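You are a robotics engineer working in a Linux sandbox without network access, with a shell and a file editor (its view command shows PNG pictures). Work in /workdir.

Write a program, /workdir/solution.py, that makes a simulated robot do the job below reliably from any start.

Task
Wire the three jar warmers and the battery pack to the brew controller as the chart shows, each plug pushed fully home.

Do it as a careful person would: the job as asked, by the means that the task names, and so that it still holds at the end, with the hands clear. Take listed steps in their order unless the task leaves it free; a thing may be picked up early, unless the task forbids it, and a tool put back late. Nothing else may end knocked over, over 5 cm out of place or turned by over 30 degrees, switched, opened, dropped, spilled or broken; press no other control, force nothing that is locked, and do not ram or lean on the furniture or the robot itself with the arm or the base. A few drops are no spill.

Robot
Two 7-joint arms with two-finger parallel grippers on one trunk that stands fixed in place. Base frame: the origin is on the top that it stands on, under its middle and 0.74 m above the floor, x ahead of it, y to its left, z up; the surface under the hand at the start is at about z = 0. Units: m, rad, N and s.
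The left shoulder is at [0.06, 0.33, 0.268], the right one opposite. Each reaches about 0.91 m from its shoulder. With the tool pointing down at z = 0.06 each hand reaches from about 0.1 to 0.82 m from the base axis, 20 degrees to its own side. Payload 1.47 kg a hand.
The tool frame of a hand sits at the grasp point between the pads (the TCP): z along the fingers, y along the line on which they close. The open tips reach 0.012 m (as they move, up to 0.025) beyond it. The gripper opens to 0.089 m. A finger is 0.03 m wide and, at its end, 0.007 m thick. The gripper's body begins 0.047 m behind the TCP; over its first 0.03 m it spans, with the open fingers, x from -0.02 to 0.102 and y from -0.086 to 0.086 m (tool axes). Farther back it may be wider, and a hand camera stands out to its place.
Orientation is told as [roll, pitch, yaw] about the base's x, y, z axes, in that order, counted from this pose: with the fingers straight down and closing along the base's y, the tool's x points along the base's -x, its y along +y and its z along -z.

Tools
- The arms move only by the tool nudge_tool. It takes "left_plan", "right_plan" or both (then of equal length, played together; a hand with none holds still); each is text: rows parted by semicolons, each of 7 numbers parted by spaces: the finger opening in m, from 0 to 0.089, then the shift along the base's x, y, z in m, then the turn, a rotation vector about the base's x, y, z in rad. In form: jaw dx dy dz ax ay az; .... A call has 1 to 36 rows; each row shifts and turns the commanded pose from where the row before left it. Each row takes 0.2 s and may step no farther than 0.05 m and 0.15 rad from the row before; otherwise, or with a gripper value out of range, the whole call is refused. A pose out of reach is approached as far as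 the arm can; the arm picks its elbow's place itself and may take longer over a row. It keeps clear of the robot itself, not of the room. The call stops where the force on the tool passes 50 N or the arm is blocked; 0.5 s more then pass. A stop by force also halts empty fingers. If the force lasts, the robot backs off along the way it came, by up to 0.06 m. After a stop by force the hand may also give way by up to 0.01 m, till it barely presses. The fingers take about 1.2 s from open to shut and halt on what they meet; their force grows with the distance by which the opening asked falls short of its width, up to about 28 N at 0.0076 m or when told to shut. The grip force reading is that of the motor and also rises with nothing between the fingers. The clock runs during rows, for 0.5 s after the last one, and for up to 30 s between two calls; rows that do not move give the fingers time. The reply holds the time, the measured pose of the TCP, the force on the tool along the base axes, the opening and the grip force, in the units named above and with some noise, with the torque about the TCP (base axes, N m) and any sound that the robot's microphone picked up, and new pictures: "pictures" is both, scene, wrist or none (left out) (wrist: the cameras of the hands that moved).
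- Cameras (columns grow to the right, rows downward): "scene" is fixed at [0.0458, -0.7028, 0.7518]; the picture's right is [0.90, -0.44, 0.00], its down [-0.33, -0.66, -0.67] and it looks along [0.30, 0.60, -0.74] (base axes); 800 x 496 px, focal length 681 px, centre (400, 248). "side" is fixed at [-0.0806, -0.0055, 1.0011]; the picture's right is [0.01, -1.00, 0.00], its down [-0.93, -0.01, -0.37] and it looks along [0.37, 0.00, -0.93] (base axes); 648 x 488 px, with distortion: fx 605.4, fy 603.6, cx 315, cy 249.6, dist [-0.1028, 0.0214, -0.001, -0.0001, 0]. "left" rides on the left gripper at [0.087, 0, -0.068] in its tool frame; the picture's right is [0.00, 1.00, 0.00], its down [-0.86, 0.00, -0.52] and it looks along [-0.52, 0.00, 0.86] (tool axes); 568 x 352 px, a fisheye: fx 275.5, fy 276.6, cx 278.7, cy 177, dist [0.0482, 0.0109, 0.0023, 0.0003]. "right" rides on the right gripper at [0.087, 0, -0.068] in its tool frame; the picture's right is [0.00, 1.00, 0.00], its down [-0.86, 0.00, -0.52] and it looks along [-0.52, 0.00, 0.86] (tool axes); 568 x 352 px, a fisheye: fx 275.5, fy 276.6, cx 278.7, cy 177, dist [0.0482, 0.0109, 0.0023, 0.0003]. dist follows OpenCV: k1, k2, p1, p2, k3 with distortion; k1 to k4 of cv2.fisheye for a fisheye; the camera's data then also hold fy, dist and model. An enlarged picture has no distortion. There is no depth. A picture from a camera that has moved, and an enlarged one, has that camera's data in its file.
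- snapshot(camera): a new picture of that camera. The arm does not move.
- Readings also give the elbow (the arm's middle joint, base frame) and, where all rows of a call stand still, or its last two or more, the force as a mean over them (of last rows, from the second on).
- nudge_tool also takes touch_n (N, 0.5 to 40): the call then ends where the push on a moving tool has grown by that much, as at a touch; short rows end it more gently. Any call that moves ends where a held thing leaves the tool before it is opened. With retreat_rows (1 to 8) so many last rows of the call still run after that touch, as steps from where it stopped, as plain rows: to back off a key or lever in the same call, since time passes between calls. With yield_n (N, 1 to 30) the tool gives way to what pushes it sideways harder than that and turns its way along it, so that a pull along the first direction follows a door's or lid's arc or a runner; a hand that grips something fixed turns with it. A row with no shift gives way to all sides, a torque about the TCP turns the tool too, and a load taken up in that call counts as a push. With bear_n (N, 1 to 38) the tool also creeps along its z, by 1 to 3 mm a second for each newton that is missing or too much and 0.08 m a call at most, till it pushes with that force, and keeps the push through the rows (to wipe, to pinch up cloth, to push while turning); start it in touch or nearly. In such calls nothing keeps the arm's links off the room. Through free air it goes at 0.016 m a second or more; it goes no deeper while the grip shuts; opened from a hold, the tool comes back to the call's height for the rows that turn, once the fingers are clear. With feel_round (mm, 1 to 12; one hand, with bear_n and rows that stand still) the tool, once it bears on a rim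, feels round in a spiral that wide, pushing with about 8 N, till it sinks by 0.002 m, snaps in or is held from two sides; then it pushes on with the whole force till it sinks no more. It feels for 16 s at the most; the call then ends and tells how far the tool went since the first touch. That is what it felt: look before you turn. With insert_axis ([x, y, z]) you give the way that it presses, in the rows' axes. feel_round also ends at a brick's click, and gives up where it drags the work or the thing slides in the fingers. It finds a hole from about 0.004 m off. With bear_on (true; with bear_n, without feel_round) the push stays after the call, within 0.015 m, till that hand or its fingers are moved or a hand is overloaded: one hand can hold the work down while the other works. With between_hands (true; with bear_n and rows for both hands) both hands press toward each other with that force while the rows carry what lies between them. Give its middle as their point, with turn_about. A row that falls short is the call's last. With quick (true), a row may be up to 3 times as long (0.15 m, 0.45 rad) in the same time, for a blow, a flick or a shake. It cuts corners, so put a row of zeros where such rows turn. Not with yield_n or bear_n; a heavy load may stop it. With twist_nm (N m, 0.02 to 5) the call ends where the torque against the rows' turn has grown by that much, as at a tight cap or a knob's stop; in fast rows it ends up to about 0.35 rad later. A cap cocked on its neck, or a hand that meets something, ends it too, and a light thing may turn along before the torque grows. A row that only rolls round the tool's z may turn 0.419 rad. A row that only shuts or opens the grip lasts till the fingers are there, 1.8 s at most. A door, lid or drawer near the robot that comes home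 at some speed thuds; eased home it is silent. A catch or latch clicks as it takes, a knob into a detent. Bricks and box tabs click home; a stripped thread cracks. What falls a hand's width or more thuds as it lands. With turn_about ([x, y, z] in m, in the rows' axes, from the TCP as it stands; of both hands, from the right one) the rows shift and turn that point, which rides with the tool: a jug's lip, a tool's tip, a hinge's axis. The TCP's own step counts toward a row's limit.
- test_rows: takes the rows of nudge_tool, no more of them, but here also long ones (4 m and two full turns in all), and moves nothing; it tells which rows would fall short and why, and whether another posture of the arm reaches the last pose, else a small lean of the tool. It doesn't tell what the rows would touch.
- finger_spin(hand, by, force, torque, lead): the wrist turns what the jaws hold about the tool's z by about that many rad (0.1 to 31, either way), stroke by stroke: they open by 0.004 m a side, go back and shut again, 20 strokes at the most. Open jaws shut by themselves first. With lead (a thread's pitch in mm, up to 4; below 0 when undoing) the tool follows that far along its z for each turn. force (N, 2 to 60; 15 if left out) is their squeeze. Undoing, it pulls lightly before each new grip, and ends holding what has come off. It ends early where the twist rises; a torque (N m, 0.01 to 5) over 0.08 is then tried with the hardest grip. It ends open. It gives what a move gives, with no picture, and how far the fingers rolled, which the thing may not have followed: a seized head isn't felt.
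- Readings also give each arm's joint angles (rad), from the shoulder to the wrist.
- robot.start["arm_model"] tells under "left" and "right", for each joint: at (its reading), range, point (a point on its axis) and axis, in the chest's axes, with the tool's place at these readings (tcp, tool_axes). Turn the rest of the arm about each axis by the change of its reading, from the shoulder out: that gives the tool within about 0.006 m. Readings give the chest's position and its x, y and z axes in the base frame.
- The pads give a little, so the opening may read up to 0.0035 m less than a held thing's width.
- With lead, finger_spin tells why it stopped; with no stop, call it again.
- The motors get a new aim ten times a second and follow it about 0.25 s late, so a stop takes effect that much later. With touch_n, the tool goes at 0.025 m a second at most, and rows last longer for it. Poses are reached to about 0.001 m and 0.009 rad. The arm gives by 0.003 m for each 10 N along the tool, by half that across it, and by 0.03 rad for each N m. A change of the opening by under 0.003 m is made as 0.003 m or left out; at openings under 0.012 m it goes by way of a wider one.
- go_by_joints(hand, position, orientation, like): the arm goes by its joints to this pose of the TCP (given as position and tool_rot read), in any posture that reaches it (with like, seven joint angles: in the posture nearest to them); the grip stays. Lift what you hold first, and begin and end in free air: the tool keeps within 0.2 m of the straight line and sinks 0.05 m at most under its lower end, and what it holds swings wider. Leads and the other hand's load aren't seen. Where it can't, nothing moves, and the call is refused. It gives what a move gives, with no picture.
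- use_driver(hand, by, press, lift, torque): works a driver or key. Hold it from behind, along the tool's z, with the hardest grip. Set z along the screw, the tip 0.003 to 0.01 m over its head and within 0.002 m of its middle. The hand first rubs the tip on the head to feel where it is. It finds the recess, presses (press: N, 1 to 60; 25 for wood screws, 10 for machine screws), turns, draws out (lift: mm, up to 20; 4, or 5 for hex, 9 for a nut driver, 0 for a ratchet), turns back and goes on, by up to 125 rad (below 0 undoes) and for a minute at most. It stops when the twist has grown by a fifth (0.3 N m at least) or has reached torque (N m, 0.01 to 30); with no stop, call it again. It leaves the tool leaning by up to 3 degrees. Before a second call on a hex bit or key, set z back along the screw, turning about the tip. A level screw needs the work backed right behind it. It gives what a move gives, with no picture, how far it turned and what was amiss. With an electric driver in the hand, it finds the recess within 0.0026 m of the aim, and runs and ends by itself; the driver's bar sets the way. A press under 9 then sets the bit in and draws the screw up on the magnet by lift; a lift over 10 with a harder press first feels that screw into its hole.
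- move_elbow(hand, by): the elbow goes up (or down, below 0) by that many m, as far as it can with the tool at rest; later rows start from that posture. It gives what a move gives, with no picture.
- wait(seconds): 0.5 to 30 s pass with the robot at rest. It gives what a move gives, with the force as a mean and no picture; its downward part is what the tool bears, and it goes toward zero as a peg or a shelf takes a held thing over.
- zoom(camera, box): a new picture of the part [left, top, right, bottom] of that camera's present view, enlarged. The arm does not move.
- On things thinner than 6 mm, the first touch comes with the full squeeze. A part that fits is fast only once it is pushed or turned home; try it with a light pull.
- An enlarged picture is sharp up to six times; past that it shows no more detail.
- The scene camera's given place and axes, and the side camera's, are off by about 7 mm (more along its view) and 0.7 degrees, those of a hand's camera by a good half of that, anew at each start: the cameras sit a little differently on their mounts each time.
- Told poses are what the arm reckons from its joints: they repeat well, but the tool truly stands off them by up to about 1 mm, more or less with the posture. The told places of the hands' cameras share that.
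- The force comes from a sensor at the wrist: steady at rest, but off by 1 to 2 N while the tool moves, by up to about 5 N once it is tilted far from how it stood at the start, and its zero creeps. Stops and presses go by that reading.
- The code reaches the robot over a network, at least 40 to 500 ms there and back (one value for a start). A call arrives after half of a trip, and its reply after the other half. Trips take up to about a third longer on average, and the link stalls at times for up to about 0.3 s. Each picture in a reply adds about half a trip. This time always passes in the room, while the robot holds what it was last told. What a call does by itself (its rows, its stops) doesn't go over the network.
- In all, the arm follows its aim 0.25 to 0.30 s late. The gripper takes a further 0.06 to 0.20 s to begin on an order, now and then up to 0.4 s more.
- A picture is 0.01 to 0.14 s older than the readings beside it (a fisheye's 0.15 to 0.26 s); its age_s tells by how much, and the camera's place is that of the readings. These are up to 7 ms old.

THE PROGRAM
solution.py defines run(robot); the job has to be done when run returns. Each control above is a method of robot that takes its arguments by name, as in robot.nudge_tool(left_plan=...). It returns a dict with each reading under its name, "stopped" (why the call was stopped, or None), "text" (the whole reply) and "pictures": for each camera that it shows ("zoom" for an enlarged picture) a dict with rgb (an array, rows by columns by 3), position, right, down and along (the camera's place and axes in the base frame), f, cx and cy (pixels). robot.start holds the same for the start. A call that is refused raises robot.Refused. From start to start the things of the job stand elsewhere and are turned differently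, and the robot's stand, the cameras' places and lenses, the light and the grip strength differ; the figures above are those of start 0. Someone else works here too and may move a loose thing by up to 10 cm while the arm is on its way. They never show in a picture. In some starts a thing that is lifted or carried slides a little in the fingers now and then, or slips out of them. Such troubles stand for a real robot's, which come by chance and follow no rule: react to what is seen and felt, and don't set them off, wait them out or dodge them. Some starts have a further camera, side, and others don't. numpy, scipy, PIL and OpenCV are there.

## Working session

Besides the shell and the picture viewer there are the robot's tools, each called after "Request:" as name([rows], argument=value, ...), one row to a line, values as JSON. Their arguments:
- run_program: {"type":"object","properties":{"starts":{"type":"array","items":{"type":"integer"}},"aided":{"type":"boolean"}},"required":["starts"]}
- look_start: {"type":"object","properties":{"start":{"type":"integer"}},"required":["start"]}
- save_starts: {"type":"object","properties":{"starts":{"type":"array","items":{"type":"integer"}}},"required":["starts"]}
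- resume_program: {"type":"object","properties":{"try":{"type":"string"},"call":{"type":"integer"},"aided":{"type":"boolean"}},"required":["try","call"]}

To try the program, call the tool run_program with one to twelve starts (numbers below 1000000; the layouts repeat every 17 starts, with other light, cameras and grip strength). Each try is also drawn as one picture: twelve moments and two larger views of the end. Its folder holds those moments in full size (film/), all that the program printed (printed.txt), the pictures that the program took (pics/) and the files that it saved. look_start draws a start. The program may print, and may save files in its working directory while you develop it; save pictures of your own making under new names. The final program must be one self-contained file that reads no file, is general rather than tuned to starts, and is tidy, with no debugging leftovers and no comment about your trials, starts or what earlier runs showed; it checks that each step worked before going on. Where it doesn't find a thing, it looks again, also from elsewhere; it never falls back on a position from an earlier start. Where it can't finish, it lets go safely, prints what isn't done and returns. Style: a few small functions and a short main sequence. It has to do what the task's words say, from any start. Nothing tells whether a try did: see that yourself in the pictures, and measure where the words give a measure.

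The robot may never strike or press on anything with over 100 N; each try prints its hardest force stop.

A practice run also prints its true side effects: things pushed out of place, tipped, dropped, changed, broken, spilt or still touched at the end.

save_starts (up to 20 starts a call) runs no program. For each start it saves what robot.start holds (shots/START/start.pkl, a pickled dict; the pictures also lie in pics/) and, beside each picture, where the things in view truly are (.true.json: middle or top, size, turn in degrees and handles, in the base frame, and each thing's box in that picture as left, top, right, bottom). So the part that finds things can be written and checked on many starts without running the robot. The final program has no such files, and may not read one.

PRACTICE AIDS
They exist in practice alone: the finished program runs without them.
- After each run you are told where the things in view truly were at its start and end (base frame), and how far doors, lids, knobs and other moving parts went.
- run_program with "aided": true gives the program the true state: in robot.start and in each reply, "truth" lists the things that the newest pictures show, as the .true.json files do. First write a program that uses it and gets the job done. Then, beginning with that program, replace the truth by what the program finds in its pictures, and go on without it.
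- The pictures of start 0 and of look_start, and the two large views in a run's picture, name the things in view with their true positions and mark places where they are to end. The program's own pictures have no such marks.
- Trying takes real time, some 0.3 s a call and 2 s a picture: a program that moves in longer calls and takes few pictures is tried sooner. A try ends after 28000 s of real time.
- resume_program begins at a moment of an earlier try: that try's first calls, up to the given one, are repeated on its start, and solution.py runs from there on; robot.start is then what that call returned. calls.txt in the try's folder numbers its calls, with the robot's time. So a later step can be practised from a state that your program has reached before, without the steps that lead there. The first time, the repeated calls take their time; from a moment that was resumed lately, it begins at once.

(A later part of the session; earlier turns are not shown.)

```bash
cd /workdir; ls; wc -l src/*
```

```text
__pycache__
dev
old
pics
runs
shots
solution.py
src
start0
  225 src/a_core.py
  111 src/b_calib.py
  112 src/c_devices.py
   64 src/d_chart.py
  122 src/e_plugs.py
   40 src/f_survey.py
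  172 src/g_room.py
   87 src/h_pick.py
  121 src/i_hang.py
  269 src/j_plug.py
   82 src/z_main.py
 1405 total
```

```bash
cd /workdir; cat src/a_core.py src/g_room.py
```

```text
"""Wire the jar warmers and the battery pack to the brew controller as the chart shows."""
import functools
from dataclasses import dataclass

import cv2
import numpy as np
from scipy.ndimage import binary_fill_holes, map_coordinates, median_filter
from scipy.optimize import least_squares
from scipy.spatial.distance import cdist
from scipy.spatial.transform import Rotation

UP = np.array([0.0, 0.0, 1.0])
TOOL_DOWN = np.diag([-1.0, 1.0, -1.0])
SHOULDER = np.array([0.06, 0.33, 0.268])
CAMERA_IN_TOOL = np.array([0.087, 0.0, -0.068])
CAMERA_PITCH = 0.545          # angle between the fingers and the hand camera's axis
OPEN = 0.089
ELBOW_UP = [0.1, -0.7, 0, 2.3, 0, 1.55, -1.45]        # the usual posture, with the wrist free to turn either way
WRIST_OVER = [0.3, 0.1, 0.6, 2.75, -2.7, -0.2, 1.6]   # the posture for reaching down close to the shoulder


class Trouble(Exception):
    """A step did not work."""


class Stuck(Exception):
    """The job cannot be finished."""


def unit(v):
    return v / np.linalg.norm(v, axis=-1, keepdims=True)


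def turn(vector):
    return Rotation.from_rotvec(vector).as_matrix()


def heading(angle):
    return np.array([np.cos(angle), np.sin(angle), 0.0])


def wrap(angle):
    return (angle + np.pi) % (2 * np.pi) - np.pi


def attitude(angles):
    """Tool axes for [roll, pitch, yaw]."""
    return Rotation.from_euler("xyz", angles).as_matrix() @ TOOL_DOWN


# ---------------------------------------------------------------- cameras

class View:
    """A picture with its camera model, corrected by the camera's mount (turn, shift) and colour gain."""

    def __init__(self, picture, mount=np.zeros(6), gain=np.ones(3)):
        self.picture = picture
        self.rgb = np.float32(picture["rgb"] * gain)
        told = np.column_stack([picture["right"], picture["down"], picture["along"]])
        told = Rotation.from_matrix(told).as_matrix()
        self.axes = told @ turn(mount[:3])
        self.origin = np.asarray(picture["position"]) + told @ mount[3:]
        self.focal = np.array([picture["f"], picture.get("fy", picture["f"])])
        self.centre = np.array([picture["cx"], picture["cy"]]) - 0.5
        self.fisheye = picture["dist"] if picture.get("model") == "fisheye" else None

    def _stretch(self, angle):
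        return 1 + sum(k * angle ** (2 * i + 2) for i, k in enumerate(self.fisheye))

    def pixels(self, points):
        local = (np.asarray(points) - self.origin) @ self.axes
        if self.fisheye is None:
            flat = local[..., :2] / np.maximum(local[..., 2:], 1e-4)
        else:
            radius = np.linalg.norm(local[..., :2], axis=-1, keepdims=True) + 1e-12
            angle = np.arctan2(radius, local[..., 2:])
            flat = local[..., :2] / radius * angle * self._stretch(angle)
        return flat * self.focal + self.centre

    def rays(self, pixels):
        flat = (np.asarray(pixels, float) - self.centre) / self.focal
        depth = np.ones_like(flat[..., :1])
        if self.fisheye is not None:
            radius = angle = np.linalg.norm(flat, axis=-1, keepdims=True) + 1e-12
            for _ in range(8):
                angle = radius / self._stretch(angle)
            flat, depth = flat / radius * np.sin(angle), np.cos(angle)
        return unit(np.concatenate([flat, depth], -1)) @ self.axes.T

    def sample(self, points):
        """The colours at which a grid of points appears; black outside the picture."""
        at = np.clip(self.pixels(points), -9, 9999).astype(np.float32)
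        return cv2.remap(self.rgb, at[..., 0], at[..., 1], cv2.INTER_LINEAR)


# ---------------------------------------------------------------- arms

class Hand:
    """One arm, with its last readings and the plug that it holds (in the tool frame)."""

    def __init__(self, robot, name):
        self.robot, self.name = robot, name
        self.side = 1 if name == "left" else -1
        self.mount, self.gain = np.zeros(6), np.ones(3)
        self.lens = View(robot.start["pictures"][name])
        self.angles, self.held, self.other = np.zeros(3), None, None
        self.read(robot.start)
        self.jaw = min(self.width, OPEN)

    def read(self, reply):
        self.position = np.array(reply[self.name + "_position"])
        self.angles = self.angles + wrap(np.array(reply[self.name + "_tool_rot"]) - self.angles)
        self.width = reply[self.name + "_gripper_width"]
        self.load = np.array([reply[self.name + "_contact_force"], reply[self.name + "_wrist_torque"]])

    def go(self, position=None, angles=None, jaw=None, **options):
        return move([(self, position, angles, jaw)], **options)

    def fits(self, held):
        return abs(self.width - BODY[held.colour][held.quarters()]) < 0.003

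    def grip(self, held):
        """Shut the fingers on a plug that is to sit in them as `held`."""
        self.go(jaw=0)
        if not self.fits(held):
            raise Trouble(f"the {self.name} hand missed a {held.colour} plug")
        self.held = held

    def release(self, gap):
        self.held = None
        self.go(jaw=min(self.width + gap, OPEN))

    def can_reach(self, *poses):
        """Whether the arm can go through these poses from where it is."""
        rows, path = [], [(self.position, self.angles), *poses]
        for start, end in zip(path, path[1:]):
            rows += rows_between(start, end, self.jaw, 4 + int(abs(end[1] - start[1]).max() * 2), eased=False)
        return "short" not in self.robot.test_rows(**{self.name + "_plan": "; ".join(rows)})["text"]

    def unfold(self, position, angles, like):
        """Go to a pose by the joints, in the posture nearest to `like`."""
        try:
            reply = self.robot.go_by_joints(hand=self.name, position=position.tolist(), orientation=angles.tolist(), like=like)
        except self.robot.Refused as refusal:
            raise Trouble(f"the {self.name} arm cannot unfold ({refusal})") from None
        self.angles = angles
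        self.read(reply)

    def rest(self):
        self.unfold(*waiting(self), ELBOW_UP)

    def look(self, point=None, field=0.62):
        """An enlarged picture round a point, field rad to each side."""
        axes = attitude(self.angles)
        right, down, along = (axes @ turn([0, -CAMERA_PITCH, 0]) @ turn(UP * np.pi / 2)).T
        lens = View(self.lens.picture | dict(position=self.position + axes @ CAMERA_IN_TOOL, right=right, down=down,
                                             along=along), self.mount)
        height, width = lens.rgb.shape[:2]
        half = min(field * lens.focal[0], height / 2)
        x, y = np.clip(lens.centre if point is None else lens.pixels(point), half, [width - half, height - half])
        box = [int(x - half), int(y - half), int(x + half), int(y + half)]
        return View(self.robot.zoom(camera=self.name, box=box)["pictures"]["zoom"], self.mount, self.gain)


def waiting(hand):
    return np.array([0.33, 0.4 * hand.side, 0.36]), UP * hand.side * np.pi / 2


def pose_for(held, plug):
    """The tool pose at which a plug that sits in the tool as `held` stands as `plug`."""
    axes = plug.axes @ held.axes.T
    return plug.front - axes @ held.front, Rotation.from_matrix(axes @ TOOL_DOWN).as_euler("xyz")


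def wrist(hand, pose):
    """Where the wrist is for a pose, from the shoulder, mirrored to the left side."""
    return (pose[0] - 0.25 * attitude(pose[1])[:, 2]) * [1, hand.side, 1] - SHOULDER


def rows_between(start, end, jaw, count, eased=True):
    """Rows from one pose to another, easing in and out so that a hanging plug stays still."""
    share = np.linspace(0, 1, count + 1)
    if eased and count > 3:
        share = share - np.sin(2 * np.pi * share) / (2 * np.pi)
    places, angles = (a + np.outer(share, b - a) for a, b in zip(start, end))
    turns = Rotation.from_euler("xyz", angles)
    rows = np.hstack([np.diff(places, axis=0), (turns[1:] * turns[:-1].inv()).as_rotvec()])
    return [" ".join(f"{v:.5f}" for v in (jaw, *row)) for row in rows]


def move(goals, seconds=0.0, **options):
    """Take hands together to their goals (hand, position, angles, jaw); None keeps a value."""
    goals = [(hand, hand.position if p is None else np.array(p, float),
              hand.angles if a is None else np.array(a, float), hand.jaw if j is None else j)
             for hand, p, a, j in goals]
    hands = goals[0][0], goals[0][0].other
    need = max(max(np.linalg.norm(p - hand.position) / 0.024, abs(a - hand.angles).sum() / 0.07)
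               for hand, p, a, _ in goals)
    count = int(np.ceil(max(need, seconds / 0.2, 1)))
    plans = {hand.name + "_plan": rows_between((hand.position, hand.angles), (p, a), j, count, eased=not options)
             for hand, p, a, j in goals}
    for first in range(0, count, 36):
        reply = hands[0].robot.nudge_tool(
            **{key: "; ".join(rows[first:first + 36]) for key, rows in plans.items()}, **options)
        if reply["stopped"]:
            break
    for hand, _, a, j in goals:
        hand.angles, hand.jaw = (hand.angles + a) / 2, j
    for hand in hands:
        hand.read(reply)
    for hand in hands:
        if hand.held and not hand.fits(hand.held):
            hand.held = None
            raise Trouble(f"a plug slipped out of the {hand.name} hand")
    for hand, p, a, _ in goals:
        if not options and max(np.linalg.norm(hand.position - p), 0.1 * abs(hand.angles - a).max()) > 0.01:
            raise Trouble(f"the {hand.name} hand fell short of its goal ({reply['stopped']})")
    return reply


def camera_over(eye, target, yaw):
    """The tool pose that puts the hand camera at eye, tipped toward target in the plane of that yaw."""
    sight = np.asarray(target, float) - eye
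    angles = np.array([0, CAMERA_PITCH - np.arctan2(sight @ heading(yaw), -sight[2]), yaw])
    return eye - attitude(angles) @ CAMERA_IN_TOOL, angles


# ---------------------------------------------------------------- room for the hand

TIP = np.array([0.015, 0, 0.025])     # a corner of the nearly shut fingers in the tool frame
LEAN = 0.73                           # between the fingers and a plug that is held for plugging in
HULL = np.array([(x, y * side, z, radius) for side in (1, -1) for x, y, z, radius in (     # balls that cover the hand
    (-11.5, 11, 21, 3.5), (11.5, 11, 21, 3.5), (-8, 14.5, 9, 7), (8, 14.5, 9, 7), (-8, 14.5, -3, 7), (8, 14.5, -3, 7),
    (0, 20, -22, 15), (0, 46, -40, 14), (4, 27, -75, 30), (0, 15, -120, 40), (0, 0, -180, 45), (0, 0, -250, 55),
    (89, 0, -80, 21), (62, 0, -102, 12), (-40, 0, -100, 20))]) / 1000
ROBOT_POSTS = [(0, 0, 0.055, 0.11), (0.055, 0, 0.035, 0.11), (-0.03, 0, 0.04, 0.22), (-0.055, 0, 0.04, 0.5),
               *((x, y * side, 0.078, 0.4) for side in (1, -1) for x, y in ((0.06, 0.33), (0.025, 0.29)))]
BOOM_MARGIN = (-0.03, 0, 0.04, 0.5)   # kept free in planning, so that a hand can rise in front of the camera boom


def post(point, radius, top):
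    return (*point[:2], radius, top)


def plug_post(socket):
    return post(socket, 0.008, socket[2] + 0.045)


def fixed_posts(warmers):
    """Upright posts (x, y, radius, top) that cover the robot's feet, the jars and the chart leaning behind them."""
    posts = list(ROBOT_POSTS)
    for warmer in warmers:
        posts.append(post(warmer.spot(0, 72), 0.031, 0.105))
        posts += [post(warmer.spot(right, 172 + 0.45 * top), 0.02, top / 1000 + 0.015)
                  for right in range(-100, 101, 20) for top in range(0, 271, 30)]
    return posts


def case_posts(devices):
    """Posts that cover the devices' cases, with a margin for open fingers."""
    return [post(device.spot(x + right, y + back), 0.006, device.face.height)
            for device in devices for _, x, y, width, depth in device.face.boxes[:1]
            for right in np.linspace(-width, width, 25) / 2 for back in np.linspace(-depth, depth, 7) / 2]


def hull(pose):
    return pose[0] + HULL[:, :3] @ attitude(pose[1]).T


def clearance(pose, posts):
    """How near the hand comes to the posts."""
    balls, posts = hull(pose), np.array(posts)
    beside = np.linalg.norm(balls[:, None, :2] - posts[:, :2], axis=2) - posts[:, 2]
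    return (np.hypot(np.maximum(beside, 0), np.maximum(balls[:, 2:] - posts[:, 3], 0)) - HULL[:, 3:]).min()


def slip_out(hand, pose):
    """Go to a pose, backing out of any cord that holds the fingers; returns what was told on the way."""
    told = ""
    for _ in range(4):
        reply = hand.go(*pose, touch_n=8)
        if not reply["stopped"]:
            return told + reply["text"]
        told += reply["text"] + hand.go(hand.position - attitude(hand.angles)[:, 2] * 0.04, touch_n=20)["text"]
    raise Trouble("a cord holds the fingers")


def withdraw(room, hand):
    """Go to the waiting place by way of a point that leaves room to the posts and the other hand.

    The fingers point straight down if there is room, and rise with little side step, so that cords slip off them."""
    if not hand.other.held:
        hand.go(hand.position + UP * 0.02, hand.angles * UP, seconds=2)
    others, start, end = hull((hand.other.position, hand.other.angles)), (hand.position, hand.angles), waiting(hand)

    def merit(via):
        poses = [[a + (b - a) * share for a, b in zip(*leg)] for leg in ((start, via), (via, end))
                 for share in np.linspace(0.2, 1, 7)]
        gaps = [min(clearance(pose, room.posts) * 2, (cdist(hull(pose), others) - HULL[:, 3] - HULL[:, 3:]).min())
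                for pose in poses]
        return min(*gaps, 0.07) - abs(via[0] - start[0]) @ [0.01, 0.15, 0.02] - max(np.linalg.norm(wrist(hand, via)) - 0.62, 0)

    vias = [(hand.position + [x, y * hand.side, max(z - hand.position[2], 0)], hand.angles)
            for x in (-0.06, -0.02, 0.03) for y in (-0.04, 0, 0.05, 0.1, 0.16) for z in (0.26, 0.34)]
    told = slip_out(hand, max(vias, key=merit))
    if hand.can_reach(end):
        hand.go(*end)
    hand.rest()
    return told


def grip(colour, lean, front, quarters=0):
    """A plug in the tool frame, its tip leaning toward the camera and the fingers on its sides or faces."""
    return Plug(colour, front, turn([0, lean, 0]) @ turn(UP * (quarters - 1) * np.pi / 2))


def plugging_grip(colour, quarters=0):
    """The grip that leaves the front of a plug standing out past the fingertips."""
    return grip(colour, LEAN, TIP * [0.33, 1, 1] + turn([0, LEAN, 0]) @ UP * 0.0106, quarters)


def upright(held, socket, yaw):
    """The tool pose at which a held plug stands home in a socket."""
    angles = np.array([0, -np.arctan2(*held.axes[::2, 2]), yaw])
    return socket - attitude(angles) @ held.front, angles


# ---------------------------------------------------------------- the order of work

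@dataclass(eq=False)
class Wire:
    name: str
    colour: str
    sockets: tuple
    facing: float

    def covers(self, socket):
        """Whether the cord is likely to hang over a socket in the row of the warmers."""
        places = (np.array(self.sockets) - socket) @ heading(self.facing + np.pi / 2)
        return self.colour != "white" and places.min() < 0.02 and places.max() > -0.02

    def twist(self, first):
        """The twist left in the cord if this hand plugs in first. A twisted cord sags over other sockets."""
        back, left, _ = (self.sockets[0] - self.sockets[1]) @ turn(UP * self.facing)
        return abs(2 * np.arctan2(left, back) + first.side * np.pi / 2) * (self.colour != "white")


@dataclass
class Step:
    """How one plug goes in: where, by which hand, at which yaw, and whether the fingers are on its faces."""
    socket: np.ndarray
    hand: Hand
    yaw: float
    quarters: int


def planner(hands, wires, posts):
    """A function that ranks the ways to go on after some wires are done: (cost of all the rest, wire, steps)."""

    @functools.cache
    def options(wire, end, hand):
        """For each swing of the hand: its cost to the arm, and the room to fixed things and to each socket's plug."""
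        swings = np.radians(np.arange(0, 271, 90) if wire.colour == "white" else np.arange(-40, 91, 5))
        poses = [upright(plugging_grip(wire.colour), wire.sockets[end], wire.facing + hand.side * s) for s in swings]
        wrists = np.array([wrist(hand, pose) for pose in poses])
        free = swings - np.arctan2(wrists[:, 1], wrists[:, 0])
        stretch = np.linalg.norm(wrists, axis=1)
        costs = (abs(swings) / 2 + 2 * np.maximum(1.1 - free, 0) + 20 * np.maximum(0.65 - free, 0)
                 + 50 * np.maximum(free - 6.1, 0) + 300 * np.maximum(abs(stretch - 0.435) - 0.195, 0))
        rooms = {(other, k): np.array([clearance(pose, [plug_post(socket)]) for pose in poses])
                 for other in wires for k, socket in enumerate(other.sockets)}
        return swings, costs, np.array([clearance(pose, posts) for pose in poses]), rooms

    def best_step(wire, end, hand, plugged, first):
        swings, costs, room, rooms = options(wire, end, hand)
        room = np.min([room] + [rooms[key] for key in plugged], 0)
        costs = costs + 1000 * np.maximum(0.002 - room, 0) + 30 * np.maximum(0.015 - room, 0)
        costs += 99 * ((0.45 < swings) & (swings < 4.5) if first else swings > 4.5)
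        swing = swings[costs.argmin()]
        quarters = round(swing / (np.pi / 2)) % 2 if wire.colour == "white" else 0
        return costs.min(), Step(wire.sockets[end], hand, wire.facing + hand.side * swing, quarters)

    @functools.cache
    def ranking(done):
        plugged, ranked = [(wire, end) for wire in done for end in (0, 1)], []
        for wire in (wire for wire in wires if wire not in done):
            rest = ranking(done | {wire})
            later = rest[0][0] + 3 * (wire.colour == "white") if rest else 0
            later += sum(other.covers(wire.sockets[0]) for other in done) ** 1.5
            for end in (0, 1):
                for first, second in (hands, hands[::-1]):
                    costs, steps = zip(best_step(wire, end, first, plugged, True),
                                       best_step(wire, 1 - end, second, plugged + [(wire, end)], False))
                    ranked.append((sum(costs) + later + 1.5 * end + 2 * wire.twist(first), wire, steps))
        return sorted(ranked, key=lambda option: option[0])

    return ranking
```

```bash
cd /workdir; cat src/e_plugs.py src/f_survey.py src/h_pick.py src/i_hang.py
```

```text
# ---------------------------------------------------------------- plugs

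BODY = dict(red=(0.013, 0.013, 0.028), blue=(0.013, 0.013, 0.028), white=(0.018, 0.011, 0.027))
BLADE = (0.012, 0.0045, 0.009)
ROUNDING = 0.0025
ON_TABLE = np.array([0.01, 0.0003, 0.01, 0.01, 0.3, 0.01])
PIN = dict(red=0.009, blue=0.014, white=0.009)
EDGES = np.array([np.roll([a, b, t], k + 1) for k in range(3) for a in (-1, 1) for b in (-1, 1)
                  for t in np.linspace(-0.99, 0.99, 9 if k == 2 else 4)])


@dataclass
class Plug:
    """A plug: the middle of its body's front, and its axes (across, through, toward the tip) as columns."""
    colour: str
    front: np.ndarray
    axes: np.ndarray

    def along(self, distance):
        return self.front + self.axes[:, 2] * distance

    def moved(self, change):
        """Shifted and turned about its middle, in its own axes."""
        axes = self.axes @ turn(change[3:])
        return Plug(self.colour, self.along(-0.014) + self.axes @ change[:3] + axes[:, 2] * 0.014, axes)

    def quarters(self):
        """For a plug in a tool's frame: 0 if the fingers are on its sides, 1 if on its faces."""
        return int(abs(self.axes[1, 1]) > 0.7)

    def carried(self, position, axes):
        """From a tool's frame into the base frame."""
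        return Plug(self.colour, position + axes @ self.front, axes @ self.axes)

    def outline(self, view, with_blade):
        """Pixels of points that lie a little inside the plug's outline, how far inside, and which of them count."""
        found = []
        for size, middle, inset in ((BODY[self.colour], -0.5, ROUNDING), (BLADE, 0.5, 0.001))[:1 + with_blade]:
            local = EDGES * (np.array(size) / 2 - inset) + UP * size[2] * middle
            sight = (view.origin - self.front) @ self.axes - local
            rim = ((sight * EDGES > 0) & (abs(EDGES) == 1)).sum(1) == 1
            aside = abs((local * unit(np.cross(sight, UP))).sum(1))
            if size is BLADE:
                rim &= EDGES[:, 2] > 0.7
            else:
                rim &= (EDGES[:, 2] > -1) | (aside > 0.0035)
                rim &= (EDGES[:, 2] < 1) | (aside > (0.006 if self.colour == "white" else 0.0025))
            found.append((view.pixels(self.front + local @ self.axes.T), np.where(rim, inset, np.nan)))
        return [np.concatenate(part) for part in zip(*found)]


def disc(size):
    return cv2.getStructuringElement(cv2.MORPH_ELLIPSE, (size, size))


def edge_distance(view, shape):
    """For each pixel, how far it lies outside the parts where shape is above 0, as an angle."""
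    mask = np.uint8(cv2.resize(shape, None, fx=2, fy=2) > 0)
    outside, inside = (cv2.distanceTransform(m, cv2.DIST_L2, 5) for m in (1 - mask, mask))
    return cv2.resize(outside - inside + mask - 0.5, shape.shape[::-1], interpolation=cv2.INTER_AREA) / 2 / view.focal[0]


def fit_plug(views, shapes, guess, doubt, scales, rolls=(0,)):
    """The plug pose whose outline fits the shapes in the views, and the share of the outline that does.

    doubt tells how far the guess may be off along and about each of its axes; the fit is refined through scales."""
    fields = [edge_distance(view, shape) * np.linalg.norm(guess.front - view.origin) for view, shape in zip(views, shapes)]

    def misses(change):
        found = []
        for view, field in zip(views, fields):
            at, inset = guess.moved(change).outline(view, guess.colour == "white" and len(views) > 1)
            found.append(map_coordinates(field, at.T[::-1], float, order=1, mode="nearest") + inset)
        return np.concatenate(found)

    def residuals(change, scale):
        miss = np.nan_to_num(misses(change)) / scale
        return np.append(np.sign(miss) * np.sqrt(np.log1p(miss ** 2)), change / doubt)

    fits = []
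    for roll in rolls:
        change = np.array([0, 0, 0, 0, 0, roll], float)
        for scale in scales:
            result = least_squares(residuals, change, x_scale=[0.001] * 3 + [0.06] * 3, args=(scale,), max_nfev=25)
            change = result.x
        fits.append((result.cost, tuple(change)))
    change = np.array(min(fits)[1])
    miss = misses(change)
    return guess.moved(change), np.mean(abs(miss[np.isfinite(miss)]) < scales[-1] + 0.0004)


def lying_plugs(view, colour, devices):
    """The plugs of a colour that lie on the table, each with whether its lead lies uncovered."""
    patch = Patch(np.array([0.33, view.origin[1], 0.007]), 0, 0.72, 0.7, 0.001)
    rgb, seen = view.sample(patch.points), unhidden(view, patch.points)
    for device in devices:
        lifted = patch.points + (view.origin - patch.points) * (device.origin[2] - 0.007) / (view.origin[2] - 0.007)
        seen &= device.outside(lifted, device.face.boxes[0]) > 2
    mask, wood = np.uint8((coloured(rgb, colour) > 0) & seen), coloured(rgb, "wood") > 0
    leads = cv2.connectedComponents(mask)[1]
    count, blobs = cv2.connectedComponents(cv2.morphologyEx(mask, cv2.MORPH_OPEN, disc(9)))
    found = []
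    for k in range(1, count):
        blob = np.uint8(blobs == k)
        middle, size, angle = cv2.minAreaRect(cv2.findNonZero(blob))
        around = cv2.dilate(blob, disc(19)) > cv2.dilate(blob, disc(5))
        if not (9 < min(size) < 28 and 21 < max(size) < 55 and wood[around].mean() > 0.45):
            continue
        middle, way = patch.place(middle), heading(-np.radians(angle) - np.pi / 2 * (size[0] > size[1]))
        lead = leads[blob > 0][0]
        offsets = patch.points[leads == lead] - middle
        cable = offsets[(np.linalg.norm(offsets, axis=1) < 0.05) & (abs(offsets @ np.cross(UP, way)) < 0.012)] @ way
        cable = cable[abs(cable) > 0.022]
        way *= -np.sign(cable.sum() or 1)
        front = middle * [1, 1, 0] + way * 0.013 + UP * BODY[colour][1] / 2
        guess = Plug(colour, front, np.column_stack([np.cross(UP, way), UP, way]))
        plug, fit = fit_plug([view], [coloured(view.rgb, colour)], guess, ON_TABLE, (0.003, 0.0018))
        if fit > 0.85 and len(cable) > 10:
            found.append((plug, lead))
    return [(plug, sum(other == lead for _, other in found) == 2) for plug, lead in found]


# ---------------------------------------------------------------- survey

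# Camera place, point looked at and yaw for the left hand; the right hand's are their mirror images.
SURVEY = (((0.44, 0.15, 0.40), (0.28, 0.15, 0), np.pi), ((0.31, 0.17, 0.36), (0.31, 0.0, 0), np.pi / 2),
          ((0.33, 0.12, 0.45), (0.33, 0.16, 0), np.pi / 2), ((0.27, 0.15, 0.27), (0.27, 0.08, 0), np.pi / 2),
          ((0.13, 0.14, 0.37), (0.32, 0.14, 0), 0), ((0.15, 0.14, 0.22), (0.31, 0.14, 0), 0))


def look_from(hands, middle, places):
    """Both hands' views from places on either side of a line y = middle."""
    views = []
    for eye, target, yaw in places:
        move([(hand, *camera_over(*np.array([eye, target]) * [1, hand.side, 1] + [0, middle, 0], yaw * hand.side), OPEN)
              for hand in hands])
        views += [hand.look() for hand in hands]
    return views


def survey(hands, middle):
    """Look at the table from all sides and calibrate the hand cameras."""
    views = [View(view.picture) for view in look_from(hands, middle, SURVEY)]
    owners = np.arange(len(views)) % 2
    for k, (hand, mount) in enumerate(zip(hands, fit_mounts(views, owners))):
        hand.mount, hand.gain = mount, balance(views[k::2])
    return [View(view.picture, hands[k].mount, hands[k].gain) for view, k in zip(views, owners)]


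def study_chart(hands, views, controller, warmers):
    """Read the chart behind the warmers, from other places if need be."""
    hand, middle = hands[0], np.mean([warmer.origin for warmer in warmers], 0)
    hands[1].rest()
    for back, aside in ((0.09, 0), (0.12, -0.07), (0.12, 0.07), (0.16, 0), (0.05, 0)):
        hand.go(*camera_over(middle + [-back, aside, 0.3], middle + [0.24, aside, 0.15], 0))
        try:
            return read_chart(hand.look(), views, controller, warmers)
        except Trouble as trouble:
            print(trouble)
    raise Trouble("the chart could not be read")


# ---------------------------------------------------------------- picking a lead up

def pick_pose(hand, plug, tilt):
    """The pose for gripping a lying plug with the hand tilted back over its cord, and the plug in that grip."""
    held = grip(plug.colour, np.pi / 2 - tilt, np.zeros(3))
    held.front = TIP * UP + held.axes @ [0, plug.front[2] - 0.0015 - TIP[0] * abs(np.sin(tilt)), 0.015 * (1 - tilt)]
    position, angles = pose_for(held, plug)
    stop = np.arctan2(*wrist(hand, (position, angles))[1::-1])
    angles[2] = hand.side * (stop + (hand.side * angles[2] - stop) % (2 * np.pi))
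    return (position, angles), held


def finger_room(view, plug):
    """The share of bare table where the fingers come down beside a lying plug."""
    half = BODY[plug.colour][0] / 2
    across, back = np.meshgrid(np.outer([1, -1], np.linspace(0.005, 0.018, 12) + half), np.linspace(-0.036, 0, 24))
    points = plug.front + across[..., None] * plug.axes[:, 0] + back[..., None] * plug.axes[:, 2]
    return np.mean(coloured(view.sample(points), "wood") > 0)


def pick_options(room, hand, colour):
    """The ways for a hand to take a lead that it sees: (merit, hand, plug, tilt). Ways tried before count less."""
    view, posts, options = hand.look(), room.posts + case_posts(room.devices), []
    for plug, uncovered in lying_plugs(view, colour, room.devices):
        for tilt in (0.75, 0.6, 0.45, 0.26, 0.05, -0.15, -0.35):
            pose, _ = pick_pose(hand, plug, tilt)
            gap, stretch = clearance(pose, posts), np.linalg.norm(wrist(hand, pose))
            tried = sum(1 + (tilt == other) for front, other in room.tried if np.linalg.norm(front - plug.front) < 0.015)
            if gap > 0.002 and stretch < 0.64:
                merit = uncovered + 3 * finger_room(view, plug) + min(gap, 0.03) * 30 + min(tilt, 2.25 - 4 * tilt) - 0.7 * tried
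                options.append((merit - 25 * max(0.27 - stretch, 0) - abs(stretch - 0.4), hand, plug, tilt))
    return options


def find_lead(room, colour, favoured):
    """The best way to take a lead of a colour: (hand, plug, tilt). The table is searched from several places."""
    for x, y, z in ((0.31, 0.28, 0.45), (0.2, 0.2, 0.4), (0.45, 0.3, 0.4)):
        eyes = [np.array([x, room.middle + y * hand.side, z]) for hand in room.hands]
        move([(hand, *camera_over(eye, eye * [1, 1, 0], hand.side * np.pi / 2), OPEN) for hand, eye in zip(room.hands, eyes)])
        options = [option for hand in room.hands for option in pick_options(room, hand, colour)]
        if options:
            return max(options, key=lambda option: option[0] + (option[1] is favoured))[1:]
    raise Trouble(f"no {colour} lead was found within reach")


def pick(room, colour, favoured):
    """Take a lead by one plug, with the favoured hand if it can, and lift it clear of the table."""
    hand, plug, tilt = find_lead(room, colour, favoured)
    room.tried.append((plug.front, tilt))
    hand.other.go(*waiting(hand.other))
    position, angles = pick_pose(hand, plug, tilt)[0]
    above = position + UP * 0.15, np.array([0, max(tilt, 0), angles[2]])
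    cramped = not hand.can_reach(above, (position + UP * 0.07, angles), (position, angles))
    if cramped:
        hand.unfold(above[0] + UP * 0.05, above[1], WRIST_OVER)
    hand.go(*above)
    again = [p for p, _ in lying_plugs(hand.look(plug.front), colour, room.devices)
             if np.linalg.norm(p.front - plug.front) < 0.008]
    if not again:
        raise Trouble("the lead has moved")
    (position, angles), held = pick_pose(hand, again[0], tilt)
    print('PICK', hand.name, colour, position, angles, np.linalg.norm(wrist(hand, (position, angles))).round(3), clearance((position, angles), room.posts).round(3), cramped, (again[0].front-plug.front)*1000)
    angles = hand.angles + wrap(angles - hand.angles)
    hand.go(position + UP * 0.07, angles, BODY[colour][0] + 0.013)
    hand.go(position + UP * 0.016, angles, seconds=1)
    if hand.go(position, angles, seconds=1, touch_n=8)["stopped"]:
        raise Trouble("the fingers met something on the way down")
    hand.grip(held)
    hand.go(position + UP * 0.08, seconds=1.5)
    hand.go([max(position[0], 0.24), position[1], 0.5 - 0.08 * cramped], seconds=4.2)
    if cramped:
        lay_down(room, hand)
        raise Trouble("a lead lay close to the shoulder and was moved out")


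def lay_down(room, hand):
    """Lay the lead that hangs from a hand on the table at that hand's side."""
    spot, angles = room.devices[0].spot(20 - 270 * hand.side, 150) * [1, 1, 0], np.array([0, 0.3, hand.side * np.pi / 2])
    hand.go(spot + [0, 0.08 * hand.side, 0.4], angles, seconds=4.2)
    hand.go(spot + [0, 0.08 * hand.side, 0.25], seconds=2)
    hand.go(spot + UP * 0.06, seconds=3)
    hand.go(spot + UP * 0.035, seconds=1, touch_n=6)
    let_go(hand)
    hand.go(spot + UP * 0.28)
    hand.rest()


# ---------------------------------------------------------------- changing the grip

HANG = np.array([0.33, 0, 0.23])      # where a free plug is to hang
LIFT = 0.07                           # takes a hanging plug out of the way, to see what is behind it


def changed(view, before):
    """Above 0 where a view shows something that was not there before; light and shade count for little."""
    pixels = np.dstack(np.meshgrid(*map(np.arange, view.rgb.shape[1::-1]))).astype(np.float32)
    new, old = (np.log(blur(rgb, 0.8) + 20) for rgb in (view.rgb, before.sample(view.origin + view.rays(pixels) * 0.35)))
    fine_new, fine_old = (grey(image) - blur(grey(image), 4) for image in (new, old))
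    shift = peak(cv2.matchTemplate(fine_old[95:-95, 95:-95], fine_new[100:-100, 100:-100], cv2.TM_CCOEFF_NORMED))[1] - 5
    old = cv2.remap(old, pixels + np.float32(shift), None, cv2.INTER_CUBIC)
    old += cv2.resize(median_filter((new - old)[4::8, 4::8], (3, 25, 1)), new.shape[1::-1])
    allowed = 0.08 + 0.7 * np.linalg.norm(np.gradient(old, axis=(0, 1)), axis=0)
    votes = np.clip(2 * (abs(new - old) / allowed).max(-1) - 2, -1, 1)
    votes = cv2.morphologyEx(cv2.GaussianBlur(votes, (0, 0), 1.2, sigmaY=2.5), cv2.MORPH_CLOSE, np.ones((15, 5)))
    return np.where(binary_fill_holes(votes > 0), abs(votes), votes)


def hanging_plug(views, shapes, colour, near):
    """The lowest plug that hangs near a point, with the share of its outline that fits."""
    span = np.arange(-0.07, 0.071, 0.002)
    points = near + np.stack(np.meshgrid(span, span, span), -1).reshape(-1, 3)
    score = -0.03 * points[:, 2]
    for view, shape in zip(views, shapes):
        distance = edge_distance(view, shape)
        for rise in (-0.007, 0.007):
            depth = -map_coordinates(distance, view.pixels(points + UP * rise).T[::-1], order=1)
            depth *= np.linalg.norm(points - view.origin, axis=1)
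            score += (np.minimum(depth, 0.005) - np.maximum(depth - 0.011, 0)) / 2
    guess = Plug(colour, points[score > score.max() - 0.0003].mean(0) - UP * 0.014, TOOL_DOWN @ turn(UP * np.pi / 2))
    return fit_plug(views, shapes, guess, np.array([0.01, 0.01, 0.01, 0.3, 0.3, 10]), (0.003, 0.0012, 0.0005),
                    (0, 0.5, 1) if colour != "white" else np.arange(8) * np.pi / 8)


def holding(hand, point, turned=False):
    """The pose from which the lead's other plug hangs at a point; turned gives that plug most of a quarter turn."""
    angles = np.array([0, 0.52, hand.side * 2.85] if turned else [0, 1.05, hand.side * np.pi / 2])
    plug = hand.held.carried(np.zeros(3), attitude(angles))
    half_bend = np.arccos(plug.axes[2, 2]) / 2
    sag = 0.058 * (heading(angles[2]) * np.sin(half_bend) - UP * np.cos(half_bend)) - UP * 0.279
    return point - plug.along(-0.037) - sag, angles


def hoist(hand):
    """Lift a lead gently by one plug, if the other may lie among the devices."""
    if hand.position[2] < 0.4:
        for pose in ((np.append(hand.position[:2], 0.35), hand.angles), holding(hand, HANG + UP * LIFT)):
            if hand.go(*pose, touch_n=12)["stopped"]:
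                raise Trouble("the lead has caught on something")


def sight_plug(catcher, holder, turned):
    """The plug that hangs below the holder, from two places; what is behind it is seen first."""
    near = HANG + UP * 0.014
    poses = [camera_over(near - heading(yaw) * 0.18 + UP * 0.125, near, yaw)
             for yaw in (-0.6 * catcher.side, 0.2 * catcher.side)]
    holder.go(*holding(holder, HANG + UP * LIFT, turned), seconds=4.2)
    backs, views = [], []
    for pose in poses:
        catcher.go(*pose, OPEN)
        backs.append(catcher.look(near, 0.42))
    holder.go(*holding(holder, HANG, turned), seconds=2)
    holder.go(seconds=5)
    for pose in poses[::-1]:
        catcher.go(*pose)
        views.append(catcher.look(near, 0.42))
    plug, fit = hanging_plug(views, list(map(changed, views, backs[::-1])), holder.held.colour, near)
    note_catch(catcher, plug, fit)
    if fit < 0.5:
        raise Trouble("the hanging plug was not seen clearly")
    return plug


def catch(catcher, quarters):
    """Grip the plug that hangs from the other hand, on its sides (quarters 0) or faces (1), ready for plugging in."""
    holder, colour = catcher.other, catcher.other.held.colour
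    grips = [plugging_grip(colour, q) for q in range(4) if colour != "white" or q % 2 == quarters]
    likely = colour == "white" and not quarters and not ready(holder)
    for turned in (likely, not likely):
        plug = sight_plug(catcher, holder, turned)
        held = min(grips, key=lambda option: abs(pose_for(option, plug)[1][2] - 0.35 * catcher.side))
        position, angles = pose_for(held, plug)
        print('ANGLES', angles)
        if abs(angles[2] - 0.4 * catcher.side) < 1:
            catcher.go(position - heading(angles[2]) * 0.04, angles, 0.045)
            catcher.go(position, angles, seconds=1.2)
            catcher.grip(held)
            note_grip(catcher, 'caught')
            return
    raise Trouble("the hanging plug is turned away")


def on_circle(hand, rise, yaw):
    """The pose in which a hand holds its end of the taut cord on an upright circle: rise 0 at its foot, pi at its top."""
    stages = [0, np.pi / 2, np.pi]
    angles = np.array([0, np.interp(rise, stages, [-LEAN, 0.2, 1.05]), np.interp(rise, stages, [yaw, yaw, hand.side * np.pi / 2])])
    end = HANG + UP * 0.205 + 0.108 * np.array([0, hand.side * np.sin(rise), -np.cos(rise)])
    return end - hand.held.carried(np.zeros(3), attitude(angles)).along(-0.077), angles


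def change_places(rising, yaw):
    """With a plug in each hand, bring the lower hand on top; the other comes down to a yaw."""
    sinking, old_yaw = rising.other, rising.angles[2] * (abs(rising.angles[2]) > 2)
    for rise in np.linspace(0, np.pi, 5):
        goals = [(rising, *on_circle(rising, rise, old_yaw), None), (sinking, *on_circle(sinking, np.pi - rise, yaw), None)]
        if move(goals, touch_n=12)["stopped"]:
            raise Trouble("the cord has caught on a hand")


def let_go(hand):
    """Open the fingers and draw them back: by a little among the devices, wide in free air."""
    if hand.position[2] < 0.15:
        hand.release(0.006)
        hand.go(hand.position + UP * 0.05, seconds=1.2)
    else:
        hand.release(0.037)
        hand.go(hand.position - attitude(hand.angles)[:, 2] * 0.06, seconds=1.5)
```

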